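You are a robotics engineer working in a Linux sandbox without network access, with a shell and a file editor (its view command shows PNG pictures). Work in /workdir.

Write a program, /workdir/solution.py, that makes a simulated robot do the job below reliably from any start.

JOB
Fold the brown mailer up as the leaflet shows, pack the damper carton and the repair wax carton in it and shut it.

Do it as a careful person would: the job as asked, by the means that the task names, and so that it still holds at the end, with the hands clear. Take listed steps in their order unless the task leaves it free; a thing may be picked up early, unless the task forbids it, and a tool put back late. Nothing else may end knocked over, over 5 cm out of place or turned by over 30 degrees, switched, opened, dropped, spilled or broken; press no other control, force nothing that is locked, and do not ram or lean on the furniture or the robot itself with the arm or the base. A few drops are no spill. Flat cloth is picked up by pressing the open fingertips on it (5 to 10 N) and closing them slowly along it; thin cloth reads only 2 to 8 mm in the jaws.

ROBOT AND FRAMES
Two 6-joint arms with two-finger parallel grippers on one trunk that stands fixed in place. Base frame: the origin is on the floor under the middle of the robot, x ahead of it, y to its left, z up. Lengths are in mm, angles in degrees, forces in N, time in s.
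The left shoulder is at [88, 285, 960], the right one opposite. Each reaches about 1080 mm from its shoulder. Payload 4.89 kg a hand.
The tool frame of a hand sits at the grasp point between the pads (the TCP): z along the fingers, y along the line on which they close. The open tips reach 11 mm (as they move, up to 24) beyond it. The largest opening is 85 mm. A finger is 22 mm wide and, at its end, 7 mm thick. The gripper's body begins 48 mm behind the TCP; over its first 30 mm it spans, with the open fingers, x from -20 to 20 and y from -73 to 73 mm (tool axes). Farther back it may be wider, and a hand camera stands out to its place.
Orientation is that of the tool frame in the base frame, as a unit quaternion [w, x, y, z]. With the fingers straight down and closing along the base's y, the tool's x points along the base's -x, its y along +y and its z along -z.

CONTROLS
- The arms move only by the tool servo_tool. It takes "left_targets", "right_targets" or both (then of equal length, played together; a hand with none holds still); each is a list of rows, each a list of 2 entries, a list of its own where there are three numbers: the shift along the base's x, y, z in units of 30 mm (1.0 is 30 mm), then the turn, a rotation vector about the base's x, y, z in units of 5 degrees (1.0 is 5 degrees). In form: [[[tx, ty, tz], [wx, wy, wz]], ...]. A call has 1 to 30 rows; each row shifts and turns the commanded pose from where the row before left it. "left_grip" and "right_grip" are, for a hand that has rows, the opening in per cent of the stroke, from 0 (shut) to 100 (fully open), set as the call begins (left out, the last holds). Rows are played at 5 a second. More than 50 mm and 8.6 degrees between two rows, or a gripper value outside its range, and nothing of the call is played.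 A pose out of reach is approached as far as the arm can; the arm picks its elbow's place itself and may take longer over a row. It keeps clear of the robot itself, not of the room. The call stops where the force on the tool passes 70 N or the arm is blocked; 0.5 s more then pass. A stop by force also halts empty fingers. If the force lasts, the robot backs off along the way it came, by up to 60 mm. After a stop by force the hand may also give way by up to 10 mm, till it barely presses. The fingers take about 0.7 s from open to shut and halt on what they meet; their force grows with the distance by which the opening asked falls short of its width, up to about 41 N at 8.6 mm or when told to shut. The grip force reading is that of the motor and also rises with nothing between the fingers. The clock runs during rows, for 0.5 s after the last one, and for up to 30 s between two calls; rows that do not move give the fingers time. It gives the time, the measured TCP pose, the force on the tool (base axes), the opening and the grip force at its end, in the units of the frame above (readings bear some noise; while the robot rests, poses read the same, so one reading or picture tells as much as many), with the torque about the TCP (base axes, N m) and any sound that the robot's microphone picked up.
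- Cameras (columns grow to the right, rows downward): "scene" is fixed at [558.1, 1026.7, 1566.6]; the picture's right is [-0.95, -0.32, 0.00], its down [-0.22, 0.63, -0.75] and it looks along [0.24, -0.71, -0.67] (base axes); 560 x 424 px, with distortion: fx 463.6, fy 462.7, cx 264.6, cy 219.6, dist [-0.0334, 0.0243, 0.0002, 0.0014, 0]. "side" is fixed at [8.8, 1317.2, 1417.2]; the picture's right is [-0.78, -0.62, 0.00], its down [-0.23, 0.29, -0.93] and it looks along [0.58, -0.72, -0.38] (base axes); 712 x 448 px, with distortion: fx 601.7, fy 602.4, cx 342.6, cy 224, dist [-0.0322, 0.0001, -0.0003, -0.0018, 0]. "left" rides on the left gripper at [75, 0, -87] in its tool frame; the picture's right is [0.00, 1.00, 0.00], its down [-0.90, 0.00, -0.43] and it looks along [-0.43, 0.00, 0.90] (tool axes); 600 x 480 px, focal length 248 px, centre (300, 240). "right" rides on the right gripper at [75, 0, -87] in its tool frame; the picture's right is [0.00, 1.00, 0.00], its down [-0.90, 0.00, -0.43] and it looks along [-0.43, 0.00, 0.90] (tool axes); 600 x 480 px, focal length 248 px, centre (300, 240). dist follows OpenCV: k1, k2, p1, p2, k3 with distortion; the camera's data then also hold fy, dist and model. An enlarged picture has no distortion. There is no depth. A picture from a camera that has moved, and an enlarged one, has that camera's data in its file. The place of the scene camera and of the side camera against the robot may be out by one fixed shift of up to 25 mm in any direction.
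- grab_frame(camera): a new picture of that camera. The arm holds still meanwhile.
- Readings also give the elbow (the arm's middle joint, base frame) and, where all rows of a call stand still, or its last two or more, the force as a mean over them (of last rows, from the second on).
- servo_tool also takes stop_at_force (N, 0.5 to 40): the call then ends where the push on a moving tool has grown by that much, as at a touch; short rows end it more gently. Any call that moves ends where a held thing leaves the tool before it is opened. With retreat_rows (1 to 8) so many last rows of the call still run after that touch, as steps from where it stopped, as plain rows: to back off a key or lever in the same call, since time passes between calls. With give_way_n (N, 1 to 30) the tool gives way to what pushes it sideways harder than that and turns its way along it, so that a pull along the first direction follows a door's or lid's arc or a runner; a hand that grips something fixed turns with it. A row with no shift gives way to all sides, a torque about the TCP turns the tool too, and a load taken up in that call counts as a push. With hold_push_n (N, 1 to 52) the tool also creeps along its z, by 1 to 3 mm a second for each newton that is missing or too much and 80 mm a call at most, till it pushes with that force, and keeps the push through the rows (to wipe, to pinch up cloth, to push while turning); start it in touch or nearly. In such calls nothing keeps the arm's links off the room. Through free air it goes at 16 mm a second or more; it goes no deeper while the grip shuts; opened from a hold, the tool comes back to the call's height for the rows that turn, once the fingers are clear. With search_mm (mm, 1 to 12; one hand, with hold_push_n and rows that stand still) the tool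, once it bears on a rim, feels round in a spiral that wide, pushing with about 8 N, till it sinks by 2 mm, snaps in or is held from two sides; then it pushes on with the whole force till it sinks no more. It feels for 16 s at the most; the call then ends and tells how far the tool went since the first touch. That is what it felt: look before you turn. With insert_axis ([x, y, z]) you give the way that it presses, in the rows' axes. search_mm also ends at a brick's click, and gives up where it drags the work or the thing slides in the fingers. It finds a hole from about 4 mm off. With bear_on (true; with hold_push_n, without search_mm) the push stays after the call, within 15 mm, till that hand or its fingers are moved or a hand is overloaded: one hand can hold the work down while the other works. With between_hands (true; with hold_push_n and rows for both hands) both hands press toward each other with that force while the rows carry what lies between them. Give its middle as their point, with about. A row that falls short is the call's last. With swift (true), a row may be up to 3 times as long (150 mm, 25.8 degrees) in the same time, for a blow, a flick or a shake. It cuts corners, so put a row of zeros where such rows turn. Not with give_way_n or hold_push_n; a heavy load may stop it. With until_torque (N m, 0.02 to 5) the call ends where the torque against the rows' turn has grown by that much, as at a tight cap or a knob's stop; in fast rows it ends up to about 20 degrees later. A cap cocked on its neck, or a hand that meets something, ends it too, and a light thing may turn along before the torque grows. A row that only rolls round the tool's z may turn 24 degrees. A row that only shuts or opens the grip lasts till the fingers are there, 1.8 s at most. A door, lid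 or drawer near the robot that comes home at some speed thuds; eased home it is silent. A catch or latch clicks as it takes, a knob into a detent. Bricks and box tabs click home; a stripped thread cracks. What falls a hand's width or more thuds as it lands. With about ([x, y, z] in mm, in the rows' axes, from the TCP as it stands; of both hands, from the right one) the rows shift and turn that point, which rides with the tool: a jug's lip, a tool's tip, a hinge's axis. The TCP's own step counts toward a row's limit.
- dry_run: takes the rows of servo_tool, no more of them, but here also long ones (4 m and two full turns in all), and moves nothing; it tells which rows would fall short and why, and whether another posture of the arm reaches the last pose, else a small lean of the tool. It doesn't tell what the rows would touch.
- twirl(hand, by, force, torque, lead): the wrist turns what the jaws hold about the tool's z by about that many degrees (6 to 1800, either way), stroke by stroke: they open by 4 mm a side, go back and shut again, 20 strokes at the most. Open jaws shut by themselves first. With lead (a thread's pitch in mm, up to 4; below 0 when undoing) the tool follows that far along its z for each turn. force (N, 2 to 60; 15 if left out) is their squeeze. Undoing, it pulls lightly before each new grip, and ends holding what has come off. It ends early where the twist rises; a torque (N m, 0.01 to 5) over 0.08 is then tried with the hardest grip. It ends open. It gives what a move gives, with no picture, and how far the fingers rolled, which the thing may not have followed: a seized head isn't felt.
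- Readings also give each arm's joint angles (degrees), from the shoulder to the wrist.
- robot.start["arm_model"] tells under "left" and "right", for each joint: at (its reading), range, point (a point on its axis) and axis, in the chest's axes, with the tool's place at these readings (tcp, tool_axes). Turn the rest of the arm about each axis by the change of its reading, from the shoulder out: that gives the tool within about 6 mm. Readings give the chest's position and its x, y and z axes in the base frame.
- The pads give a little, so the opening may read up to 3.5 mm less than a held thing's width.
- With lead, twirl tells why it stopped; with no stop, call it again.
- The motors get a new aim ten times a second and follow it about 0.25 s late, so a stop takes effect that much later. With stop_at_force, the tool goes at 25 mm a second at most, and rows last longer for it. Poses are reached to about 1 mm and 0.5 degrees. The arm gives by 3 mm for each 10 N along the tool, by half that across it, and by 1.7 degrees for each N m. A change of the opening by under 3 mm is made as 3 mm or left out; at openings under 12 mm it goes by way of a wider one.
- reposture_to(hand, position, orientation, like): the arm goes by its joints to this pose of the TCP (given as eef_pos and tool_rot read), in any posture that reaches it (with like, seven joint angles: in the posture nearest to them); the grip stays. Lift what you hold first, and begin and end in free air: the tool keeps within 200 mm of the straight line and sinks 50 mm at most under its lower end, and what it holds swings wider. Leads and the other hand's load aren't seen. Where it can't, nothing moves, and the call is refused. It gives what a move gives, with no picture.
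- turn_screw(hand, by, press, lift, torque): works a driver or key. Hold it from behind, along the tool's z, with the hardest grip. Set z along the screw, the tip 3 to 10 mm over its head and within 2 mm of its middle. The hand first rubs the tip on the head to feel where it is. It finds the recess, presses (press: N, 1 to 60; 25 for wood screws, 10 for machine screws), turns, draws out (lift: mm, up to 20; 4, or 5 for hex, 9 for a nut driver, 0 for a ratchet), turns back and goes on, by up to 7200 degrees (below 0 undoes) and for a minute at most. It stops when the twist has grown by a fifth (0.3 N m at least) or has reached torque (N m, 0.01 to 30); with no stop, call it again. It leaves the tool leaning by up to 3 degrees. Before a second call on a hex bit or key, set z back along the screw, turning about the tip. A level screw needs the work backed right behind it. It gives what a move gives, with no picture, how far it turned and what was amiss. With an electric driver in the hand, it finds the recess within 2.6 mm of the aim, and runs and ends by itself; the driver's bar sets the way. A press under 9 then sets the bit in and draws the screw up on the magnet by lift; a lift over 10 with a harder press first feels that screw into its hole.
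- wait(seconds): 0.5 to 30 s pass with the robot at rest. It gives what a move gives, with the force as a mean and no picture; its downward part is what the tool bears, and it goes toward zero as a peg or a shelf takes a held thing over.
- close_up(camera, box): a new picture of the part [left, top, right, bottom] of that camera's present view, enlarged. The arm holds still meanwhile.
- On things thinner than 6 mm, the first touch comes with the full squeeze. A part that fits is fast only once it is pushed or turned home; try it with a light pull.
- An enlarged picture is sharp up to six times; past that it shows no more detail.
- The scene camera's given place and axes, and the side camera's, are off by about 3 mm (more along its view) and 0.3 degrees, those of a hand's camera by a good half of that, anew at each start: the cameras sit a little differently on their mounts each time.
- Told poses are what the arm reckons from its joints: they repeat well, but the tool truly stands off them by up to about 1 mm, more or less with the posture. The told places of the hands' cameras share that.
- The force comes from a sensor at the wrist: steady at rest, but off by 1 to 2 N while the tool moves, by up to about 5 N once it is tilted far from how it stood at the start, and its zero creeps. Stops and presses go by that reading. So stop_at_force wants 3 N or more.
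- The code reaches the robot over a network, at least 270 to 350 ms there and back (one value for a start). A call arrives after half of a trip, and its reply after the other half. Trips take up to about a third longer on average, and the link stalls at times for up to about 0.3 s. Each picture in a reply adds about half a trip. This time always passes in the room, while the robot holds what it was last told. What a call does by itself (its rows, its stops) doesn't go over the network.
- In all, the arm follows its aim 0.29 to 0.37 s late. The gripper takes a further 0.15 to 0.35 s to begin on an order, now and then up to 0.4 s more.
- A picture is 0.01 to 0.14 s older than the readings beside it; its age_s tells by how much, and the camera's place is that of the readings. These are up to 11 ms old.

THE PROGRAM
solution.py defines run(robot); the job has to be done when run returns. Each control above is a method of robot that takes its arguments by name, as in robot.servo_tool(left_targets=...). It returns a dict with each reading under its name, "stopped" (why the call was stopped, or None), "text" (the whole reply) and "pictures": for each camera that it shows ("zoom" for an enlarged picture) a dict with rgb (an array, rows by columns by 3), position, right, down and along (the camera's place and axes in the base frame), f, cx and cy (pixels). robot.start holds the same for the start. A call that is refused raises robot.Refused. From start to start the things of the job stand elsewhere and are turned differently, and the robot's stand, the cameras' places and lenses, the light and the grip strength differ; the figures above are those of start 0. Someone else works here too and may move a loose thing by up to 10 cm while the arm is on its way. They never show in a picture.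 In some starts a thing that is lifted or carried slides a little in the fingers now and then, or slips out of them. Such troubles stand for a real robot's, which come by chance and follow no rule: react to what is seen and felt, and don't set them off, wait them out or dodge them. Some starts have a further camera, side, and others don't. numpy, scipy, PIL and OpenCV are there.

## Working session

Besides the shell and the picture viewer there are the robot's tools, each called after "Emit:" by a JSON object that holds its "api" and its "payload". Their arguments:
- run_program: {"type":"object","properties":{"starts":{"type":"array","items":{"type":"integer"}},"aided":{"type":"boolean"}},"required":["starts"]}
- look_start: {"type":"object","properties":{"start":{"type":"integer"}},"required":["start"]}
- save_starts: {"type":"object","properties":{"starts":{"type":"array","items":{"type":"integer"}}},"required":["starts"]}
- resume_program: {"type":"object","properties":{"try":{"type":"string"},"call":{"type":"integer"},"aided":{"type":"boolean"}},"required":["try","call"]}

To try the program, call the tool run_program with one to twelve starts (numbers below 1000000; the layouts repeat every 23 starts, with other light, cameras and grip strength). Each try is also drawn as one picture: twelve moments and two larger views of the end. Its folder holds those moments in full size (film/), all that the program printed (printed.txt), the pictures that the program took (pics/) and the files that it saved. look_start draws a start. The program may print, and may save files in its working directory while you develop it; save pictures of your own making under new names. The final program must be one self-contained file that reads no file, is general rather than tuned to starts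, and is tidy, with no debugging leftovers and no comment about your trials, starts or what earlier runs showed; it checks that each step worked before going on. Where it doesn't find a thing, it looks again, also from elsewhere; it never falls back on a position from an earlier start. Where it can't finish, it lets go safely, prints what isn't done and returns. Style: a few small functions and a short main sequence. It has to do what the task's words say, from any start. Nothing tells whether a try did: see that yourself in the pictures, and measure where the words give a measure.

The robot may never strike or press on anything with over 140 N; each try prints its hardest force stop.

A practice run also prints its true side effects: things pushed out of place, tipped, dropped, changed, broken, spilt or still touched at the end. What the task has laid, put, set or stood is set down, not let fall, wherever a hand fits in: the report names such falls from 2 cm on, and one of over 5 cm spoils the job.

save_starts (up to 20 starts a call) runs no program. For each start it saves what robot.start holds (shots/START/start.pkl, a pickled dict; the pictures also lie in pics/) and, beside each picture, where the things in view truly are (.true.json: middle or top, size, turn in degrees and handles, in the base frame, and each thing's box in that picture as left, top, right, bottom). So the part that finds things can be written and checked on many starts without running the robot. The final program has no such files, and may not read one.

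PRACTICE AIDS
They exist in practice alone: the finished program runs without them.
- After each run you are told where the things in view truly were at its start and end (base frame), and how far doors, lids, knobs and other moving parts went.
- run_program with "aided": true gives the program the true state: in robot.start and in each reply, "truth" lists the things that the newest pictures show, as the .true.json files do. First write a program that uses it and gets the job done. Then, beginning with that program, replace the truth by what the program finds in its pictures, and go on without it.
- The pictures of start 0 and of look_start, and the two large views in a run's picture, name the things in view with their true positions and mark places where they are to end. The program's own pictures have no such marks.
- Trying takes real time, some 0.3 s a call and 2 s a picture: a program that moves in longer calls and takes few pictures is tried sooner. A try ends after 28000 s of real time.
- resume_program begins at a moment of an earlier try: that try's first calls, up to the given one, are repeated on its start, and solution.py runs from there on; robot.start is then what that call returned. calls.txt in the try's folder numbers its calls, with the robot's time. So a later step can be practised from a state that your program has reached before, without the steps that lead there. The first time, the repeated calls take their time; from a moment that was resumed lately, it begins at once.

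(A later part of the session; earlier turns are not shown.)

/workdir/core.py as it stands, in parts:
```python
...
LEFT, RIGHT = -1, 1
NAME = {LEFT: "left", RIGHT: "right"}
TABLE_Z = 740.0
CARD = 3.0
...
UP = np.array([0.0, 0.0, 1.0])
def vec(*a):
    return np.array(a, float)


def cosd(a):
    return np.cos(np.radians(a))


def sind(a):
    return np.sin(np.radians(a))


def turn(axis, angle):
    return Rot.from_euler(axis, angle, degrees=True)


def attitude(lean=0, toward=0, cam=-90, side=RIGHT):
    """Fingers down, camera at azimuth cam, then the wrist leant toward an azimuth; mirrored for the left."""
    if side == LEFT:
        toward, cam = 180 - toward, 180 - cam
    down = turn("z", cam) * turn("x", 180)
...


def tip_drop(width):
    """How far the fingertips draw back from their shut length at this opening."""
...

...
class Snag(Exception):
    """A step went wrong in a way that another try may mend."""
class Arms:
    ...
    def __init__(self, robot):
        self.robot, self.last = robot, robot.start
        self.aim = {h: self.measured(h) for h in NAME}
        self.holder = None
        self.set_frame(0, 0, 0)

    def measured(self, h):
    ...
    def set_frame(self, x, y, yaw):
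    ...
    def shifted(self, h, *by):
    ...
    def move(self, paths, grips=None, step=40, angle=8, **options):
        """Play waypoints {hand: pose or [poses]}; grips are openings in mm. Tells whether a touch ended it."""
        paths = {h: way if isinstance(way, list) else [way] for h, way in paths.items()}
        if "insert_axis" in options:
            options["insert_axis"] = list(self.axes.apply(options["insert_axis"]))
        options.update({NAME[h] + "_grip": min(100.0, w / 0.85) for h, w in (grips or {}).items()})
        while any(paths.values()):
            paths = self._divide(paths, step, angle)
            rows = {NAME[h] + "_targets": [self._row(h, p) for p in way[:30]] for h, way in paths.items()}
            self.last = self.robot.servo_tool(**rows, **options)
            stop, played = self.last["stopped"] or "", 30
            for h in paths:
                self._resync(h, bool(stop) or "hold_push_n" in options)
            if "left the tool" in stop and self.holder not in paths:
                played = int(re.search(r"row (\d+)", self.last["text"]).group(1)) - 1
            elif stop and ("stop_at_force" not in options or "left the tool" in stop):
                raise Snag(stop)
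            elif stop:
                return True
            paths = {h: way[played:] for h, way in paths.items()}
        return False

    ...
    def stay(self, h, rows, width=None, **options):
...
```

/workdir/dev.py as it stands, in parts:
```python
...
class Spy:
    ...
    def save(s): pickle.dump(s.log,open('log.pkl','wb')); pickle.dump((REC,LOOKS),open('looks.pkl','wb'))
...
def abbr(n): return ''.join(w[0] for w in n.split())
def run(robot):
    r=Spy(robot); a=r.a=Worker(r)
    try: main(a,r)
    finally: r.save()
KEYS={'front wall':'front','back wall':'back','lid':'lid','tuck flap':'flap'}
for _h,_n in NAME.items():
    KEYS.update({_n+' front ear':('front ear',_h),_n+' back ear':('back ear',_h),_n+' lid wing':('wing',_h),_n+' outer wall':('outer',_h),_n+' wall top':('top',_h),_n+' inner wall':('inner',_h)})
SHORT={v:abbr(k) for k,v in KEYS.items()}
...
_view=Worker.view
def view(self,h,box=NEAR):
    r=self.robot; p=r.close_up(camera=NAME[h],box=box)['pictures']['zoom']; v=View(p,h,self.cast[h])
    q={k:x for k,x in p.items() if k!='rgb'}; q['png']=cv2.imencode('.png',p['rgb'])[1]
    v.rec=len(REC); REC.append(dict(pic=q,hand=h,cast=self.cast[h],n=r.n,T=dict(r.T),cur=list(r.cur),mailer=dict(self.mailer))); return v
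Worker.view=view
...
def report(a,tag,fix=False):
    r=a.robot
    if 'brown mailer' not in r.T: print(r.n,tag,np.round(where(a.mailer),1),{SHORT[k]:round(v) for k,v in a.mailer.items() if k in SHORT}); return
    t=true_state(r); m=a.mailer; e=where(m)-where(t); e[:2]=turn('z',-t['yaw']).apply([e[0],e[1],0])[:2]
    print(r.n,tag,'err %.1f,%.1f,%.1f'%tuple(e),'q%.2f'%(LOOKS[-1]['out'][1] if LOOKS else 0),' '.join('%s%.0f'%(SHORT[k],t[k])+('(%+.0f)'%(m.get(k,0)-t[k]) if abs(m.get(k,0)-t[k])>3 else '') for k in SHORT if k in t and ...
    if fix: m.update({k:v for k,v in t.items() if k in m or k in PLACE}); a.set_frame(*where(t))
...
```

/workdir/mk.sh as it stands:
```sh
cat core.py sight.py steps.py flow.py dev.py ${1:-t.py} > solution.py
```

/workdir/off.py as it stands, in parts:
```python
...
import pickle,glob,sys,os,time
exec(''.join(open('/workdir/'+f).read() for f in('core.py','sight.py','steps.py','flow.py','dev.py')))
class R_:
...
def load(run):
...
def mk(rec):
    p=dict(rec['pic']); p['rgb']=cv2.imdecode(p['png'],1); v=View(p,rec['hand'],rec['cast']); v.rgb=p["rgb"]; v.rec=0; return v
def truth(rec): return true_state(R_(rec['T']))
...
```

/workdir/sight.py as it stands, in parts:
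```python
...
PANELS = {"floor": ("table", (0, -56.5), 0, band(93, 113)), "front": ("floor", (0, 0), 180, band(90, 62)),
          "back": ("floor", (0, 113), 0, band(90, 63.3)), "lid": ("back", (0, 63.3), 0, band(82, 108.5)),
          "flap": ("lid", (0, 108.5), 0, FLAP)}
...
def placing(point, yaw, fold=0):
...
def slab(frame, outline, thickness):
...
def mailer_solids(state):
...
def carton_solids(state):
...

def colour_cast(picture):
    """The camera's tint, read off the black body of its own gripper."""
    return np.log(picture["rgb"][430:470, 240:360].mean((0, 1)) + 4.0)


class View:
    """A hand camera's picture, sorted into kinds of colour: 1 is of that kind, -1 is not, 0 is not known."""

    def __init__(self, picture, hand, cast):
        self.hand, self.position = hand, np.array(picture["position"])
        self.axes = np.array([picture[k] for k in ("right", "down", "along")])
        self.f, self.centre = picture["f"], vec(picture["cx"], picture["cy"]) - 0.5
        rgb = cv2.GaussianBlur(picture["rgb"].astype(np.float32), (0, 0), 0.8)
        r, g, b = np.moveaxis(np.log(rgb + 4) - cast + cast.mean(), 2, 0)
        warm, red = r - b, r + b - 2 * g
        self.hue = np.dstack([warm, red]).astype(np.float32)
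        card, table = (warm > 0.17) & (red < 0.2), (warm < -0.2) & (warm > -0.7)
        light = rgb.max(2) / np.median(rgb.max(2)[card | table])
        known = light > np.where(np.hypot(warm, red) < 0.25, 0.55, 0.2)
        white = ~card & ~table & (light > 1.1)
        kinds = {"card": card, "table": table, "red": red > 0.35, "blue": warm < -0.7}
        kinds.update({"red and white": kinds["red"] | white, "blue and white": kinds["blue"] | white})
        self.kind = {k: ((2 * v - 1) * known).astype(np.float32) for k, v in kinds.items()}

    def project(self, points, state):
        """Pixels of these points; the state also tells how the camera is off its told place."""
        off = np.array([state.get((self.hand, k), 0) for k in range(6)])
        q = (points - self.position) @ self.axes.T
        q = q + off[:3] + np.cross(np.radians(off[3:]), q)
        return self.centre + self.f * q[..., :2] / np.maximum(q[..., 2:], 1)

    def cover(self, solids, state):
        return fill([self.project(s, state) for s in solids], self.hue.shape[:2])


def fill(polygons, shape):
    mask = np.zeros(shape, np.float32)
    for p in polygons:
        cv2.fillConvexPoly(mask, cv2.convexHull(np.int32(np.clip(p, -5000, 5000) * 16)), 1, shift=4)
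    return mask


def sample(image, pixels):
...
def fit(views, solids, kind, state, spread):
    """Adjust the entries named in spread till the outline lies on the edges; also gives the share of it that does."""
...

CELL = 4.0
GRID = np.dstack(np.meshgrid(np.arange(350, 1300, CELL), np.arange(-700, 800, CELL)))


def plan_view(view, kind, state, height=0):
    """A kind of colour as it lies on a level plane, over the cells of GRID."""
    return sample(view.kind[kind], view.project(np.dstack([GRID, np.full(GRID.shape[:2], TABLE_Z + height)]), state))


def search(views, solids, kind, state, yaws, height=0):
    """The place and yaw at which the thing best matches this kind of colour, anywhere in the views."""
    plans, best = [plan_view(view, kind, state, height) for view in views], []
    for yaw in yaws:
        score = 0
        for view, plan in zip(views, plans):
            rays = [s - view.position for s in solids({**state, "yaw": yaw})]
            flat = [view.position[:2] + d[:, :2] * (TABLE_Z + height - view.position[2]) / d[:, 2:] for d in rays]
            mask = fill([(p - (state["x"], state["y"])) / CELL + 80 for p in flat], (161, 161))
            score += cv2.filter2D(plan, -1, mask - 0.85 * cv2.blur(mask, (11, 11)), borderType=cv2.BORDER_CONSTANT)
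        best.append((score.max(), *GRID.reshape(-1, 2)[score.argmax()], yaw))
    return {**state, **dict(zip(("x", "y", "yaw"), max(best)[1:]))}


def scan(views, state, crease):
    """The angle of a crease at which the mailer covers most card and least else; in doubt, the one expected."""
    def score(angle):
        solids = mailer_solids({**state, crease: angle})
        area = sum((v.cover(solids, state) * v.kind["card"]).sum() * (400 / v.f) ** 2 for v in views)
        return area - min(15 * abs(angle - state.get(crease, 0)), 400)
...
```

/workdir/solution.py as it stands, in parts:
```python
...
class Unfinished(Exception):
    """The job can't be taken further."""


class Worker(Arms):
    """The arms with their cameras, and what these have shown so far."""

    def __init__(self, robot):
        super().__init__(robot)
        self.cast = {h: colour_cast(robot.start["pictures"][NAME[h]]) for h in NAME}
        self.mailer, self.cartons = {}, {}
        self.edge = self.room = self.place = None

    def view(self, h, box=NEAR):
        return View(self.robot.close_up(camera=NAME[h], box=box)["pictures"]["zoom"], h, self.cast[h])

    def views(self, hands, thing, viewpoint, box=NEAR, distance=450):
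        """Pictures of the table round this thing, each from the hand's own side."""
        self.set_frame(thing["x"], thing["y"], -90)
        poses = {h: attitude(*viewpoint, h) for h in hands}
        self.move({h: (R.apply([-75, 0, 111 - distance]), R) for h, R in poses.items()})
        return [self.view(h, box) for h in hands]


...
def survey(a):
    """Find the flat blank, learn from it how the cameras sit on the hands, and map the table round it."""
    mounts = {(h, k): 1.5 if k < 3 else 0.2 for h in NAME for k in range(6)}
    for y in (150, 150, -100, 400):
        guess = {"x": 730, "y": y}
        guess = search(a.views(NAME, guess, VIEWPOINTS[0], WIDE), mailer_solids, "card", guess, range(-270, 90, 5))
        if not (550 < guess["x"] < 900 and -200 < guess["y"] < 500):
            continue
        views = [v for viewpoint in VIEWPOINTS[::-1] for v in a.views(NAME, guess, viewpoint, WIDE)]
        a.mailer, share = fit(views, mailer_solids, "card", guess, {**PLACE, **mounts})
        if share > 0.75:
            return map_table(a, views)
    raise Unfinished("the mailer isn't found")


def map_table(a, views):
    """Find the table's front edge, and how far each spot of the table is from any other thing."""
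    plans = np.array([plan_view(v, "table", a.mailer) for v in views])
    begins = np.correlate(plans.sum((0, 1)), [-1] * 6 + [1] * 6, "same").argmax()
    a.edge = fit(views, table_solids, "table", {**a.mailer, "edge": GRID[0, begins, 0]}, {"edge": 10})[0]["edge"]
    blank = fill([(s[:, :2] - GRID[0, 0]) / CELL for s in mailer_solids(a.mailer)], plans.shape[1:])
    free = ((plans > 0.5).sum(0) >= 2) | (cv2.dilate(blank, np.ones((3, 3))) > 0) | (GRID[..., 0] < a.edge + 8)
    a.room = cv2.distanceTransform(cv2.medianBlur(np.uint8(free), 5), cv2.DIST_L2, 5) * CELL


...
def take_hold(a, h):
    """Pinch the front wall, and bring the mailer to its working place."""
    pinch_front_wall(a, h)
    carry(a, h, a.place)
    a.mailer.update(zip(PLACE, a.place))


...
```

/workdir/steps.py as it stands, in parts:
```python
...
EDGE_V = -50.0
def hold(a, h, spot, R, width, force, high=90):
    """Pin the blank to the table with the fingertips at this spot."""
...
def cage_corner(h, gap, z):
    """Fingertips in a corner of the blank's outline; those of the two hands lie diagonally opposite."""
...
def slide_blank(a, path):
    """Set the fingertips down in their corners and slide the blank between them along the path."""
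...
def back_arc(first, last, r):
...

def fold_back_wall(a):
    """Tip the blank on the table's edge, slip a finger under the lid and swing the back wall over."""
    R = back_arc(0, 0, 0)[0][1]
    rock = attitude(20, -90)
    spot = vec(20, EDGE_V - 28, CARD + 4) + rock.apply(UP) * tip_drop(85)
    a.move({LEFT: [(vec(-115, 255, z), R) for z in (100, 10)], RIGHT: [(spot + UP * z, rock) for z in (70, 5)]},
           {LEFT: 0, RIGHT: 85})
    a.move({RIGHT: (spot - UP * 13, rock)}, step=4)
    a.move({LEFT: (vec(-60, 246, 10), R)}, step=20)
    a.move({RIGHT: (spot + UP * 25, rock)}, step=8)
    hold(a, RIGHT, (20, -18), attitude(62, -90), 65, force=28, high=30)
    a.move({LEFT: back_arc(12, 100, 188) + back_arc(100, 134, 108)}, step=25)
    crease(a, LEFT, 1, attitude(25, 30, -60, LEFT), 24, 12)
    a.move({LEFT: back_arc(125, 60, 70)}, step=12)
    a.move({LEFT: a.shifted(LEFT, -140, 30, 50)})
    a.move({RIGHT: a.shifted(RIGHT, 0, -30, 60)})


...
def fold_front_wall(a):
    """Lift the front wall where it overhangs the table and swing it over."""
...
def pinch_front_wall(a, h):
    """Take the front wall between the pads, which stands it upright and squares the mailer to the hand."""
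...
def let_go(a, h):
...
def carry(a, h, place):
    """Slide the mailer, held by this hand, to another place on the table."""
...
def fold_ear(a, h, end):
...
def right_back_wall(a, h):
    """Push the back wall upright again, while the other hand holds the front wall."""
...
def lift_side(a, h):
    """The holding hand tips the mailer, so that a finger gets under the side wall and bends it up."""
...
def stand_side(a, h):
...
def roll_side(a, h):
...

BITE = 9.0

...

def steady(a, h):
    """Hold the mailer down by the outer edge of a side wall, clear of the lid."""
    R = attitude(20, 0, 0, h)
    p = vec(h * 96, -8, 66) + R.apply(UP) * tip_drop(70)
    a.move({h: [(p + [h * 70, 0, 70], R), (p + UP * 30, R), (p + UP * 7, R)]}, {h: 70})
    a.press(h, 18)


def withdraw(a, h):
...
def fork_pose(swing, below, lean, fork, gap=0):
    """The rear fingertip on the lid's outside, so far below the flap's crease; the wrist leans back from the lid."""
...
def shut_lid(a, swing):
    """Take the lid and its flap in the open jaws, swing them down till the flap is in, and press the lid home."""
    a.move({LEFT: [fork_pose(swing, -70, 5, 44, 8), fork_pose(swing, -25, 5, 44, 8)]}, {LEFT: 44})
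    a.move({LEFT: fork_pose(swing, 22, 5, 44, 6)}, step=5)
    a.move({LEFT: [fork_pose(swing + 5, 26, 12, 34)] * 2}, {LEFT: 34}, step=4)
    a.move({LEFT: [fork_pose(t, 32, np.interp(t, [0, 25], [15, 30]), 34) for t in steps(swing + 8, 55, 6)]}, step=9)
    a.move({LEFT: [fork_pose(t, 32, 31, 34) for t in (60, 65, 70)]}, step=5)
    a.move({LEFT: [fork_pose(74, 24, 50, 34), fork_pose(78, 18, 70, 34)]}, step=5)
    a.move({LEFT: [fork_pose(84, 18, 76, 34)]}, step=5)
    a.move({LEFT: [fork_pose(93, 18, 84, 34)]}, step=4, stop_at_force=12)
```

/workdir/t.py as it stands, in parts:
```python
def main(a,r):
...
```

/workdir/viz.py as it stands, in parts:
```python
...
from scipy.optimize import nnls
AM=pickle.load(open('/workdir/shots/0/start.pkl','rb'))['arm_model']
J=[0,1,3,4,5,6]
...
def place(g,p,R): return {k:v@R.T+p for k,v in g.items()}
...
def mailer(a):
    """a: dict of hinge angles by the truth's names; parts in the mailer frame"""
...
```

```bash
cd /workdir; cat > /tmp/col.py <<'E'
exec(open('/workdir/off.py').read())
import json
def stats(v,rgb,T):
    def at(t,ur,vr,z):
        g=np.random.rand(600,2); P=np.c_[ur[0]+g[:,0]*(ur[1]-ur[0]),vr[0]+g[:,1]*(vr[1]-vr[0]),np.zeros(600)]; P=turn('z',t['yaw']).apply(P)+[*t['centre'][:2],z]
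        p=v.project(P,{}); ok=(p[:,0]>2)&(p[:,0]<596)&(p[:,1]>2)&(p[:,1]<275 if rgb.shape[0]==450 else p[:,1]<340)
        return np.c_[sample(v.hue,p[None,ok])[0],sample(rgb.max(2).astype(np.float32),p[None,ok])[0]] if ok.sum()>400 else None
    d=at(T['damper carton'],(-44,44),(-21,21),771); w=at(T['repair wax carton'],(-49,49),(-15,15),769); b=at(T['spares board'],(-67,-58),(-80,80),752)
    if d is None or w is None or b is None: return
    q=lambda x,ps:','.join('%.2f'%y for y in np.percentile(x,ps))
    tab=v.hue[v.kind['table']>0][:,0]
    print('dam',q(d[:,0],[10,30,50,85]),'r',q(d[:,1],[20]),'| wax red',q(w[:,1],[15,50,70,90]),'| board',q(b[:,0],[10,50,90]),'r',q(b[:,1],[50,90]),'V%.0f'%np.median(b[:,2]),'| tab',q(tab,[3,50,90]))
for run in ('043_start7','043_start11'):
    REC,L=load(run)
    for r in REC[:8:1][1::2]: v=mk(r); stats(v,v.rgb,r['T'])
for s in range(40):
    d=pickle.load(open(f'shots/{s}/start.pkl','rb')); T={}
    for f in glob.glob(f'/workdir/shots/{s}/pics/*.true.json'): T.update({t['name']:t for t in json.load(open(f))['things']})
    p=d['pictures']['right']
    if 'spares board' in T and s%2==0: stats(View(p,1,colour_cast(p)),p['rgb'],T)
E
python3 /tmp/col.py
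```

```text
dam -1.05,-0.91,-0.51,0.01 r -0.15 | wax red 0.18,0.46,0.76,0.91 | board 0.30,0.36,0.41 r -0.06,-0.01 V166 | tab -0.38,-0.35,-0.32
dam -0.96,-0.90,-0.54,0.06 r -0.12 | wax red 0.14,0.36,0.61,0.83 | board 0.17,0.33,0.63 r -0.04,0.32 V197 | tab -0.38,-0.35,-0.32
dam -1.02,-0.96,-0.52,0.04 r -0.14 | wax red 0.07,0.44,0.81,0.90 | board 0.33,0.36,0.38 r -0.08,-0.05 V177 | tab -0.39,-0.35,-0.32
dam -1.01,-0.95,-0.62,-0.10 r -0.12 | wax red 0.07,0.30,0.51,0.85 | board 0.31,0.33,0.36 r -0.09,-0.06 V187 | tab -0.42,-0.39,-0.34
dam -0.87,-0.82,-0.51,-0.14 r -0.03 | wax red 0.14,0.34,0.52,0.75 | board 0.31,0.34,0.36 r -0.08,-0.05 V149 | tab -0.42,-0.39,-0.36
dam -1.01,-0.64,-0.45,-0.03 r -0.01 | wax red 0.07,0.27,0.38,0.87 | board 0.30,0.34,0.38 r -0.09,-0.07 V182 | tab -0.43,-0.39,-0.35
dam -1.05,-0.88,-0.55,-0.04 r -0.10 | wax red 0.14,0.37,0.62,0.90 | board 0.33,0.35,0.37 r -0.09,-0.08 V204 | tab -0.42,-0.39,-0.35
dam -1.02,-0.73,-0.47,-0.10 r -0.02 | wax red 0.05,0.30,0.39,0.83 | board 0.29,0.33,0.34 r -0.09,-0.08 V160 | tab -0.45,-0.42,-0.39
dam -0.87,-0.63,-0.43,-0.07 r -0.03 | wax red 0.02,0.24,0.33,0.64 | board 0.31,0.33,0.38 r -0.08,-0.07 V207 | tab -0.40,-0.37,-0.34
dam -0.90,-0.64,-0.34,0.04 r -0.05 | wax red 0.06,0.28,0.39,0.71 | board 0.34,0.40,0.41 r -0.08,-0.05 V138 | tab -0.39,-0.36,-0.33
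dam -1.00,-0.74,-0.49,-0.16 r -0.04 | wax red 0.01,0.23,0.31,0.74 | board -0.48,0.17,0.32 r -0.02,0.26 V186 | tab -0.44,-0.41,-0.38
dam -1.04,-0.80,-0.40,-0.01 r -0.09 | wax red 0.03,0.15,0.37,0.78 | board 0.35,0.39,0.41 r -0.09,-0.06 V124 | tab -0.40,-0.38,-0.35
dam -1.01,-0.57,-0.41,-0.04 r 0.00 | wax red 0.06,0.29,0.37,0.74 | board 0.12,0.26,0.37 r -0.04,0.05 V190 | tab -0.42,-0.38,-0.34
dam -0.98,-0.64,-0.44,-0.07 r -0.00 | wax red 0.11,0.29,0.38,0.80 | board 0.33,0.35,0.38 r -0.10,-0.07 V155 | tab -0.43,-0.39,-0.36
dam -0.84,-0.58,-0.42,-0.14 r 0.01 | wax red 0.20,0.30,0.38,0.66 | board 0.34,0.38,0.41 r -0.08,-0.04 V152 | tab -0.39,-0.36,-0.33
dam -1.06,-0.87,-0.59,-0.17 r -0.10 | wax red 0.18,0.36,0.46,0.78 | board -0.52,0.30,0.72 r 0.00,0.47 V128 | tab -0.44,-0.40,-0.37
dam -1.07,-0.83,-0.50,0.01 r -0.11 | wax red 0.04,0.32,0.48,0.88 | board 0.17,0.35,0.62 r -0.07,0.27 V155 | tab -0.41,-0.37,-0.34
dam -1.11,-0.87,-0.53,-0.05 r -0.11 | wax red 0.15,0.40,0.57,0.93 | board 0.29,0.34,0.43 r -0.10,0.05 V149 | tab -0.44,-0.40,-0.37
dam -1.05,-0.74,-0.54,-0.17 r -0.06 | wax red 0.12,0.33,0.48,0.86 | board 0.33,0.35,0.37 r -0.09,-0.06 V155 | tab -0.43,-0.40,-0.37
dam -0.88,-0.66,-0.45,-0.16 r -0.02 | wax red 0.12,0.28,0.36,0.66 | board 0.33,0.36,0.38 r -0.09,-0.06 V145 | tab -0.43,-0.40,-0.37
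dam -1.04,-0.79,-0.48,-0.06 r -0.06 | wax red 0.02,0.25,0.35,0.81 | board 0.34,0.37,0.39 r -0.09,-0.07 V149 | tab -0.43,-0.40,-0.37
```

```bash
cd /workdir; python3 - <<'E'
s=open('core.py').read()
s=s.replace("        self.holder = None\n","        self.holder, self.clicks = None, 0\n")
s=s.replace('''            stop, played = self.last["stopped"] or "", 30
''','''            self.clicks += (self.last.get("heard") or "").count("click")
            stop, played = self.last["stopped"] or "", 30
''')
open('core.py','w').write(s)

s=open('sight.py').read()
i=s.index('class View:'); j=s.index('def fill(')
s=s[:i]+'''class View:
    """A hand camera's picture, sorted into kinds of colour: 1 is of that kind, -1 is not, 0 is not known."""

    def __init__(self, picture, hand, cast, mount):
        self.hand, self.mount, self.position = hand, mount, np.array(picture["position"])
        self.axes = np.array([picture[k] for k in ("right", "down", "along")])
        self.f, self.centre = picture["f"], vec(picture["cx"], picture["cy"]) - 0.5
        rgb = cv2.GaussianBlur(picture["rgb"].astype(np.float32), (0, 0), 0.8)
        r, g, b = np.moveaxis(np.log(rgb + 4) - cast + cast.mean(), 2, 0)
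        warm, red = r - b, r + b - 2 * g
        self.hue = np.dstack([warm, red]).astype(np.float32)
        card, table = (warm > 0.17) & (red < 0.15), (warm < -0.2) & (warm > -0.56)
        light = rgb.max(2) / np.percentile(rgb.max(2), 65)
        known = light > np.where(np.hypot(warm, red) < 0.25, 0.55, 0.2)
        kinds = {"card": card, "table": table, "red": red > 0.28, "blue": warm < -0.56,
                 "other": cv2.medianBlur(np.uint8(~card & ~table), 5) > 0}
        self.kind = {k: ((2 * v - 1) * known).astype(np.float32) for k, v in kinds.items()}

    def project(self, points, state=()):
        """Pixels of these points; a state may hold further errors of the camera's mount."""
        off = self.mount + [state[self.hand, k] if (self.hand, k) in state else 0 for k in range(6)]
        q = (points - self.position) @ self.axes.T
        q = q + off[:3] + np.cross(np.radians(off[3:]), q)
        return self.centre + self.f * q[..., :2] / np.maximum(q[..., 2:], 1)

    def cover(self, solids, state=()):
        return fill([self.project(s, state) for s in solids], self.hue.shape[:2])

    def plan(self, kind, height=0):
        """A kind of colour as it lies on a level plane, over the cells of GRID."""
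        return sample(self.kind[kind], self.project(np.dstack([GRID, np.full(GRID.shape[:2], TABLE_Z + height)])))


'''+s[j:]
i=s.index('CELL = 4.0'); j=s.index('def search(')
s=s[:i]+s[j:]
s=s.replace('''def colour_cast(''','''CELL = 4.0
GRID = np.dstack(np.meshgrid(np.arange(350, 1300, CELL), np.arange(-700, 800, CELL)))


def footprint(solids):
    return fill([(s[:, :2] - GRID[0, 0]) / CELL for s in solids], GRID.shape[:2])


def colour_cast(''')
s=s.replace('''def search(views, solids, kind, state, yaws, height=0):
    """The place and yaw at which the thing best matches this kind of colour, anywhere in the views."""
    plans, best = [plan_view(view, kind, state, height) for view in views], []
''','''def search(views, solids, kind, state, yaws, height=0):
    """The place and yaw, within 300 mm of the state's, at which the thing best matches this kind of colour."""
    plans, best = [view.plan(kind, height) for view in views], []
    too_far = np.linalg.norm(GRID - (state["x"], state["y"]), axis=2) > 300
''')
s=s.replace("        score = 0\n","        score = -1e6 * too_far\n")
s=s.replace("(v.cover(solids, state) *","(v.cover(solids) *")
open('sight.py','w').write(s)

s=open('steps.py').read()
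i=s.index('def fold_back_wall'); j=s.index('    hold(a, RIGHT, (20, -18)')
s=s[:i]+'''def fold_back_wall(a, angle):
    """Slip a finger under the lid, for which the blank is tipped on the table's edge, and swing the back wall over."""
    first = max(angle - 20, 4)
    under, R = back_arc(first, first, 188)[0]
    under[2] = max(under[2], 10)
    rock = attitude(20, -90)
    spot = vec(20, EDGE_V - 28, CARD + 4) + rock.apply(UP) * tip_drop(85)
    a.move({LEFT: [(under + [-46, 0, z], R) for z in (90, 0)], RIGHT: [(spot + UP * z, rock) for z in (70, 5)]},
           {LEFT: 0, RIGHT: 85})
    if first == 4:
        a.move({RIGHT: (spot - UP * 13, rock)}, step=4)
    a.move({LEFT: (under, R)}, step=20, stop_at_force=8)
    a.move({RIGHT: (spot + UP * 25, rock)}, step=8)
'''+s[j:]
s=s.replace("back_arc(12, 100, 188)","back_arc(first + 8, 100, 188)")
i=s.index('BITE = 9.0'); j=s.index('def steady(')
s=s[:i]+'''def carton_grip(width, z, lean=0, v=0, back=0):
    """The jaws across a carton that lies along u; the wrist leans toward u, and toward v by back."""
    R = turn("x", -back) * attitude(lean, 0, 0)
    return vec(0, v, z) + R.apply(UP) * tip_drop(width), R


def push_back(a, u):
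    """Slide the carton that lies in the middle of the mailer up to its back wall."""
    first, last = attitude(8, 90), attitude(6, -90)
    a.move({RIGHT: [(vec(u, -39, z), first) for z in (150, 50)]}, {RIGHT: 0})
    if not a.move({RIGHT: (vec(u, -39, 11), first)}, stop_at_force=4):
        a.move({RIGHT: [(vec(u, -25, 11), attitude()), (vec(u, 1, 11), last)]}, stop_at_force=4)
    a.move({RIGHT: [(vec(u, -22, 24), attitude()), (vec(u, -25, 130), last)]}, step=25)


'''+s[j:]
s=s.replace("fork_pose(93, 18, 84, 34)]}, step=4, stop_at_force=12)","fork_pose(93, 18, 84, 34)]}, step=4, stop_at_force=12)\n    a.move({LEFT: [a.shifted(LEFT, 0, 0, 60), a.shifted(LEFT, -100, 0, 130)]})")
open('steps.py','w').write(s)
E
cat > flow.py <<'E'


# Viewpoints are attitudes of a hand: lean, the way it leans, the way its camera stands out.
VIEWPOINTS = [(38, -25, -90), (24, -50, -90), (32, 0, 0), (32, 0, 180)]
WIDE, NEAR = [0, 0, 600, 450], [100, 0, 500, 300]
PLACE = {"x": 20, "y": 20, "yaw": 6}
CARTONS = {"damper carton": ("blue", (95, 48, 19)), "repair wax carton": ("red", (105, 36, 17))}


class Unfinished(Exception):
    """The job can't be taken further."""


class Worker(Arms):
    """The arms with their cameras, and what these have shown so far."""

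    def __init__(self, robot):
        super().__init__(robot)
        self.cast = {h: colour_cast(robot.start["pictures"][NAME[h]]) for h in NAME}
        self.mount = {h: np.zeros(6) for h in NAME}
        self.mailer = self.edge = self.room = self.place = None

    def view(self, h, box=WIDE):
        return View(self.robot.close_up(camera=NAME[h], box=box)["pictures"]["zoom"], h, self.cast[h], self.mount[h])

    def views(self, hands, thing, viewpoint, box=WIDE, distance=450):
        """Pictures of the table round this thing, each from the hand's own side."""
        self.set_frame(thing["x"], thing["y"], -90)
        poses = {h: attitude(*viewpoint, h) for h in hands}
        self.move({h: (R.apply([-75, 0, 111 - distance]), R) for h, R in poses.items()})
        return [self.view(h, box) for h in hands]


def where(state):
    return vec(state["x"], state["y"], state["yaw"])


def survey(a):
    """Find the flat blank, learn from it how the cameras sit on the hands, and map the table round it."""
    mounts = {(h, k): 0.8 if k < 3 else 0.07 for h in NAME for k in range(6)}
    for y in (150, 150, -100, 400):
        guess = {"x": 730, "y": y}
        guess = search(a.views(NAME, guess, VIEWPOINTS[0]), mailer_solids, "card", guess, range(-270, 90, 5))
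        if 600 < guess["x"] < 880 and -150 < guess["y"] < 450:
            views = [view for k in (2, 1, 3, 0) for view in a.views(NAME, guess, VIEWPOINTS[k])]
            a.mailer, share = fit(views, mailer_solids, "card", guess, {**PLACE, **mounts})
            if share > 0.8:
                for h, k in mounts:
                    a.mount[h][k] = a.mailer.pop((h, k))
                return map_table(a, views)
    raise Unfinished("the flat mailer isn't found")


def map_table(a, views):
    """Find the table's front edge, and how far each spot of the table is from any other thing."""
    plans = np.array([view.plan("table") for view in views])
    blank = cv2.dilate(footprint(mailer_solids(a.mailer)), np.ones((3, 3))) > 0
    begins = ((np.roll(plans, -1, 2) > 0.5) & (np.roll(plans, 1, 2) < -0.5) & ~blank).sum((0, 1)).argmax()
    a.edge = fit(views, table_solids, "table", {"edge": GRID[0, begins, 0]}, {"edge": 10})[0]["edge"]
    if not 450 < a.edge < a.mailer["x"]:
        raise Unfinished("the table's edge isn't found")
    free = ((plans > 0.5).sum(0) > (plans < -0.5).sum(0) / 2) | blank | (GRID[..., 0] < a.edge + 40)
    a.room = cv2.distanceTransform(cv2.medianBlur(np.uint8(free), 5), cv2.DIST_L2, 5) * CELL


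def crowding(a, place, zone=None):
    """How close other things come to the mailer at this place, and to a zone (u, u, v, v) that a hand needs."""
    solids = mailer_solids({**a.mailer, **dict(zip(PLACE, place))})
    if zone:
        solids.append(slab(placing((*place[:2], 0), place[2]), [(u, v) for u in zone[:2] for v in zone[2:]], 0))
    return (footprint(solids) * np.maximum(30 - a.room, 0) ** 2).sum() / 50


def choose_place(a, depth, y, zone):
    """A clear working place, square to the table's edge, this far from it and near y."""
    places = [vec(a.edge + depth, k, -90) for k in range(150, 281, 5)]
    a.place = min(places, key=lambda place: crowding(a, place, zone) + abs(place[1] - y))


def plan_path(a):
    """Places through which the blank slides to its working place, as clear of other things as can be."""
    start = where(a.mailer)
    paths = [[*np.linspace(start, start + (dx, dy, 0), 3)[:2], *np.linspace(start + (dx, dy, 0), a.place, 10)]
             for dx in (0, -20, -40) for dy in (0, 30, -30, 60, -60, 90)]
    return min(paths, key=lambda path: sum(crowding(a, p) for p in path) + np.abs(path[2] - start).sum() / 5)


def locate(views, state, worked):
    for crease in [c for c in ("back", "lid", "back") if c in state] + list(worked):
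        state = {**state, crease: scan(views, state, crease)}
    return fit(views, mailer_solids, "card", state, {**PLACE, **{name: 5 for name in PANELS if name in state}})


def look(a, worked=(), hands=NAME):
    """Find the mailer again and measure its creases; worked gives the angles that were just aimed at."""
    guess = {**a.mailer, **dict(worked)}
    for viewpoint in VIEWPOINTS[:3]:
        views = a.views(hands, guess, viewpoint, NEAR)
        found = [locate(views, guess, worked)]
        if found[0][1] < 0.8:
            for state in (guess, a.mailer):
                moved = search(views, mailer_solids, "card", state, state["yaw"] + np.arange(-48, 49, 4))
                found += [locate(views, moved, worked), locate(views, state, worked)]
        state, share = max(found, key=lambda f: f[1])
        if share > 0.7:
            a.mailer = state
            return a.set_frame(*where(state))
    raise Unfinished("the mailer isn't seen in a shape that is known")


def back_off(a):
    """Set down and let go of what is held, and draw both hands up."""
    held, a.holder = a.holder, None
    if held and a.width(held) > 10 and a.last[NAME[held] + "_grasp_force"] > 4:
        a.move({held: a.shifted(held, 0, 0, 10 - a.at(held)[2])}, stop_at_force=4)
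    for h in NAME:
        if a.width(h) > 1 and a.last[NAME[h] + "_grasp_force"] > 4:
            a.stay(h, 3, a.width(h) + 10)
    for h in NAME:
        a.move({h: a.shifted(h, 0, 0, max(200 - a.at(h)[2], 5))}, step=20, stop_at_force=30)


def ensure(a, what, done, act, *args, worked=()):
    """Do a step and look at what came of it, till it is as it should be."""
    for _ in range(4):
        if done():
            return
        try:
            act(a, *args)
        except Snag as snag:
            print(f"A snag, trying to {what}: {snag}")
            back_off(a)
        look(a, worked)
    if not done():
        raise Unfinished(f"could not {what}")


def bent(a, *least):
    """A test that the creases named stand at the angles given with them, or more."""
    return lambda: all(a.mailer.get(crease, 0) >= angle for crease, angle in least)


def shift_blank(a):
    path = plan_path(a)
    a.set_frame(*where(a.mailer))
    a.move({h: [cage_corner(h, 8, z) for z in (140, 22)] for h in NAME}, {h: 0 for h in NAME})
    seen, share = fit([a.view(h) for h in NAME], mailer_solids, "card", a.mailer, PLACE)
    if share < 0.6 or np.abs(where(seen) - where(a.mailer)).max() > 5:
        raise Snag("the blank no longer lies where it did")
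    slide_blank(a, path)
    a.mailer.update(zip(PLACE, a.place))


def raise_wall(a, name):
    ensure(a, "slide the blank to the table's edge", lambda: all(np.abs(where(a.mailer) - a.place) < (7, 15, 4)), shift_blank)
    if name == "back":
        fold_back_wall(a, a.mailer.get("back", 0) + a.mailer.get("lid", 0))
    else:
        fold_front_wall(a)


def take_hold(a, h):
    """Pinch the front wall, and bring the mailer to its working place."""
    pinch_front_wall(a, h)
    carry(a, h, a.place)
    a.mailer.update(zip(PLACE, a.place))


def fold_ears(a, h):
    take_hold(a, -h)
    fold_ear(a, h, 1)
    fold_ear(a, h, -1)
    let_go(a, -h)


def raise_side(a, h):
    take_hold(a, -h)
    if h == LEFT:
        right_back_wall(a, h)
    lift_side(a, h)
    let_go(a, -h)


def lock_side(a, h):
    ensure(a, f"bend the {NAME[h]} wall up", bent(a, (("outer", h), 28)), raise_side, h, worked={("outer", h): 40})
    take_hold(a, -h)
    stand_side(a, h)
    roll_side(a, h)
    let_go(a, -h)


def fold_up(a):
    choose_place(a, -EDGE_V, 200, (-215, -80, 230, 290))
    ensure(a, "fold the back wall", bent(a, ("back", 86)), raise_wall, "back",
           worked={"back": 96, "lid": -12, "flap": 0, **{("back ear", h): -42 for h in NAME}})
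    ensure(a, "fold the front wall", bent(a, ("front", 72)), raise_wall, "front",
           worked={"front": 89, **{("front ear", h): -30 for h in NAME}})
    choose_place(a, 90, 190, (140, 235, 60, 130))
    for h in (RIGHT, LEFT):
        ears = [("back ear", h), ("front ear", h)]
        ensure(a, f"fold the {NAME[h]} ears", bent(a, *[(ear, 55) for ear in ears]), fold_ears, h, worked=dict.fromkeys(ears, 83))
    for h in (LEFT, RIGHT):
        a.clicks, shut = 0, bent(a, (("outer", h), 83), (("inner", h), 70))
        ensure(a, f"lock the {NAME[h]} wall", lambda: a.clicks >= 2 and shut(), lock_side, h,
               worked={("outer", h): 90, ("top", h): 81, ("inner", h): 98})


def find_carton(a, name, spot):
    """Look for a carton at this spot, then all over the table, and measure it from above."""
    colour, size = CARTONS[name]
    spots = [(a.edge + dx, y) for dx in (130, 280) for y in (-330, -170, -10, 150)]
    for x, y in [spot] + sorted(spots, key=lambda s: np.hypot(*np.subtract(s, spot))):
        carton = {"x": x, "y": y, "size": size, "foot": 8}
        for _ in range(2):
            view = a.views([RIGHT], carton, (8, -45, -90), distance=380)
            aim, carton = carton, search(view, carton_solids, colour, carton, range(0, 180, 5), 25)
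            carton, share = fit(view, carton_solids, "other", carton, {**PLACE, "foot": 5})
            cover = view[0].cover(carton_solids(carton))
            if (cover * (view[0].kind[colour] > 0)).sum() < 0.2 * cover.sum() + 1 or carton["x"] < a.edge:
                break
            if share > 0.6 and np.hypot(carton["x"] - aim["x"], carton["y"] - aim["y"]) < 60:
                return carton
    raise Unfinished(f"the {name} isn't found")


def in_mailer(a, carton):
    """A carton's place in the mailer's frame."""
    return turn("z", -a.mailer["yaw"]).apply([carton["x"] - a.mailer["x"], carton["y"] - a.mailer["y"], carton["foot"]])


def pick(a, carton):
    """Take a carton lightly by its long sides; the hand leans toward its shoulder as far as its reach asks."""
    _, width, height = carton["size"]
    home = np.subtract(a.robot.start["arm_model"]["right"]["point"][0][:2], where(carton)[:2])
    along = vec(cosd(carton["yaw"]), sind(carton["yaw"]))
    if along @ home < 0:
        carton, along = {**carton, "yaw": carton["yaw"] + 180}, -along
    lean = next((t for t in range(12, 40, 4) if np.linalg.norm(home - along * 266 * sind(t)) < 875), 40)
    top = carton["foot"] + height
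    a.set_frame(*where(carton))
    a.move({RIGHT: [carton_grip(width, z, lean) for z in (160, top + 22)]}, {RIGHT: width + 24})
    seen, share = fit([a.view(RIGHT)], carton_solids, "other", carton, PLACE)
    if share < 0.5 or np.abs(where(seen) - where(carton)).max() > 8:
        raise Snag("the carton no longer lies where it did")
    a.set_frame(*where(seen))
    low = carton["foot"] + 4 + 11 * sind(lean)
    a.move({RIGHT: [carton_grip(width, z, lean) for z in (top + 8, low)]}, stop_at_force=5)
    if a.at(RIGHT)[2] > top - 6:
        raise Snag("a finger has met the carton")
    a.stay(RIGHT, 4, width - 3)
    if a.width(RIGHT) < width - 2:
        raise Snag("the carton is not between the pads")
    a.holder = RIGHT
    a.move({RIGHT: carton_grip(width, low + 40 - carton["foot"] + 55 * sind(lean), lean)}, step=15)
    return low - carton["foot"] + 55 * sind(lean)


def put_in(a, carton, v, back):
    """Lower a carton into the mailer till its low end is at the floor, and let it settle."""
    width = carton["size"][1]
    hang = pick(a, carton)
    a.set_frame(*where(a.mailer))
    p, R = carton_grip(width, 24, 0, v, back)
    a.move({RIGHT: (vec(175, v - 10, 40 + hang), R)}, step=30)
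    a.move({RIGHT: [(vec(u, v - 10, 76 + hang), R) for u in (160, 0)] + [(p + [0, -2, 48], R)]}, step=25)
    a.move({RIGHT: (p, R)}, stop_at_force=6)
    if a.at(RIGHT)[2] > 50:
        raise Snag("the carton doesn't go in")
    a.holder = None
    a.stay(RIGHT, 3, width + 5)
    a.move({RIGHT: [(p + UP * 40, R), (p + [0, -15, 110], R)]}, step=20)


def pack(a, name, v, back, rear=None):
    """Put a carton in at v; where rear is given, slide it back that far."""
    spot = a.edge + 180, -170
    for _ in range(8):
        carton = find_carton(a, name, spot)
        u, now, foot = in_mailer(a, carton)
        inside = abs(u) < 60 and abs(now) < 45 and foot < 35
        if inside and (rear is None or now > rear):
            return
        try:
            look(a)
            spot = where(a.mailer)[:2]
            if inside:
                steady(a, LEFT)
                push_back(a, u)
                withdraw(a, LEFT)
            else:
                put_in(a, carton, v, back)
        except Snag as snag:
            print(f"A snag, trying to pack the {name}: {snag}")
            spot = a.measured(RIGHT)[0][:2]
            back_off(a)
    raise Unfinished(f"could not pack the {name}")


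def move_box(a):
    take_hold(a, LEFT)
    let_go(a, LEFT)


def steadied(a, h, act, *args):
    """Work on the lid while this hand holds the mailer down."""
    steady(a, h)
    act(a, *args, a.mailer["back"] + a.mailer["lid"] - 90)
    withdraw(a, h)


def fill_up(a):
    choose_place(a, 90, 150, (96, 130, -57, 57))
    ensure(a, "bring the mailer within reach", lambda: all(np.abs(where(a.mailer) - a.place) < (15, 45, 8)), move_box)
    pack(a, "damper carton", 1, -3, rear=26)
    pack(a, "repair wax carton", -16.5, 0)


def shut(a):
    look(a)
    for h in (RIGHT, LEFT):
        ensure(a, f"fold the {NAME[h]} wing", bent(a, (("wing", h), 78)), steadied, -h, fold_wing, h, worked={("wing", h): 90})
    ensure(a, "fold the tuck flap", bent(a, ("flap", 58)), steadied, RIGHT, fold_flap, worked={"flap": 72})
    ensure(a, "shut the lid", bent(a, ("lid", 85)), steadied, RIGHT, shut_lid, worked={"lid": 91, "flap": 88})


def run(robot):
    a = Worker(robot)
    try:
        survey(a)
        fold_up(a)
        fill_up(a)
        shut(a)
    except (Unfinished, Snag, robot.Refused) as why:
        print(f"The mailer is not folded, packed and shut: {why}")
        back_off(a)
E
python3 - <<'E'
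s=open('/workdir/dev.py').read()
s=s.replace("v=View(p,h,self.cast[h])","v=View(p,h,self.cast[h],self.mount[h])").replace("def view(self,h,box=NEAR)","def view(self,h,box=WIDE)")
s=s.replace("mailer=dict(self.mailer)","mount=self.mount[h],mailer=dict(self.mailer or {})")
s=s.replace('''def run(robot):
    r=Spy(robot); a=r.a=Worker(r)
    try: main(a,r)
    finally: r.save()
''','''_run=run; _init=Worker.__init__
def init(self,robot): robot.a=None; _init(self,robot); robot.a=self
Worker.__init__=init
def run(robot):
    r=Spy(robot)
    try: main(Worker(r),r) if 'main' in globals() else _run(r)
    finally: r.save()
''')
s=s.replace("    print(r.n,tag,'err","    say(r,r.n,tag,'err").replace("print(r.n,tag,np.round","say(r,r.n,tag,np.round")
s+='''def say(r,*x): r.out.write('# '+' '.join(map(str,x))+'\\n'); r.out.flush()
_look=look
def look(a,worked=(),hands=NAME):
    try: _look(a,worked,hands)
    finally: report(a,'look')
_map=map_table
def map_table(a,views):
    _map(a,views); report(a,'survey edge %.1f'%a.edge)
_choose=choose_place
def choose_place(a,*x): _choose(a,*x); say(a.robot,'place',np.round(a.place),'%.0f'%crowding(a,a.place,x[-1]))
_find=find_carton
def find_carton(a,name,spot):
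    c=_find(a,name,spot); r=a.robot; t=r.T.get(name)
    say(r,r.n,name[:6],np.round(in_mailer(a,c)),'yaw%.0f'%((c['yaw']-a.mailer['yaw']+90)%180-90),'err %.1f,%.1f,%.1f y%.1f t%s'%(c['x']-t['centre'][0],c['y']-t['centre'][1],c['foot']+c['size'][2]/2+740-t['centre'][2],(c['yaw']-t['yaw']+90)%180-90,t['tilt']) if t else ''); return c
'''
open('/workdir/dev.py','w').write(s)
s=open('/workdir/off.py').read()
s=s.replace("rec['cast'])","rec['cast'],rec.get('mount',np.zeros(6)).copy())")
open('/workdir/off.py','w').write(s)
E
echo > t.py; sh mk.sh; python3 -c "import solution"; cat > /tmp/a.py <<'E'
exec(open('/workdir/off.py').read())
class A: pass
for run in ('043_start7','043_start11'):
    REC,L=load(run); V=[mk(r) for r in REC[2:8]]; t=truth(REC[7])
    a=A(); a.mailer={k:t[k] for k in PLACE}; _map(a,V); _choose(a,50,200,(-215,-80,230,290)); t0=time.time(); print(a.edge,[np.round(p).tolist() for p in plan_path(a)[2::9]],time.time()-t0)
    a.mailer.update(back=95,front=90); _choose(a,90,190,(140,235,60,130)); print(a.place)
    for name,(colour,size) in CARTONS.items():
        v=V[5:6]; c=dict(x=750,y=-170,size=size,foot=8); c=search(v,carton_solids,colour,c,range(0,180,5),25); c,q=fit(v,carton_solids,'other',c,{**PLACE,'foot':5}); T=REC[7]['T'][name]
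        print(name,np.round(where(c)-[*T['centre'][:2],T['yaw']],1),round(c['foot'],1),q)
print(back_arc(4,4,188)[0][0],back_arc(7,7,188)[0][0])
E
python3 /tmp/a.py
```

```text
578.0000000001093 [[775.0, 234.0, -125.0], [628.0, 200.0, -90.0]] 0.16494297981262207
[668. 280. -90.]
damper carton [3.8 2.4 0.2] 4.2 0.7938931297709924
repair wax carton [1.9 1.1 1.7] 7.4 0.46938775510204084
623.8286570581536 [[787.0, 192.0, -72.0], [674.0, 150.0, -90.0]] 0.15335559844970703
[713.82865706 190.         -90.        ]
damper carton [-29.5  17.6  90.7] 8.1 0.675
repair wax carton [ -0.5  -0.7 180.1] 8.2 0.9259259259259259
[-58.         244.57592186   6.97937154] [-58.         244.08033198  16.41649433]
```

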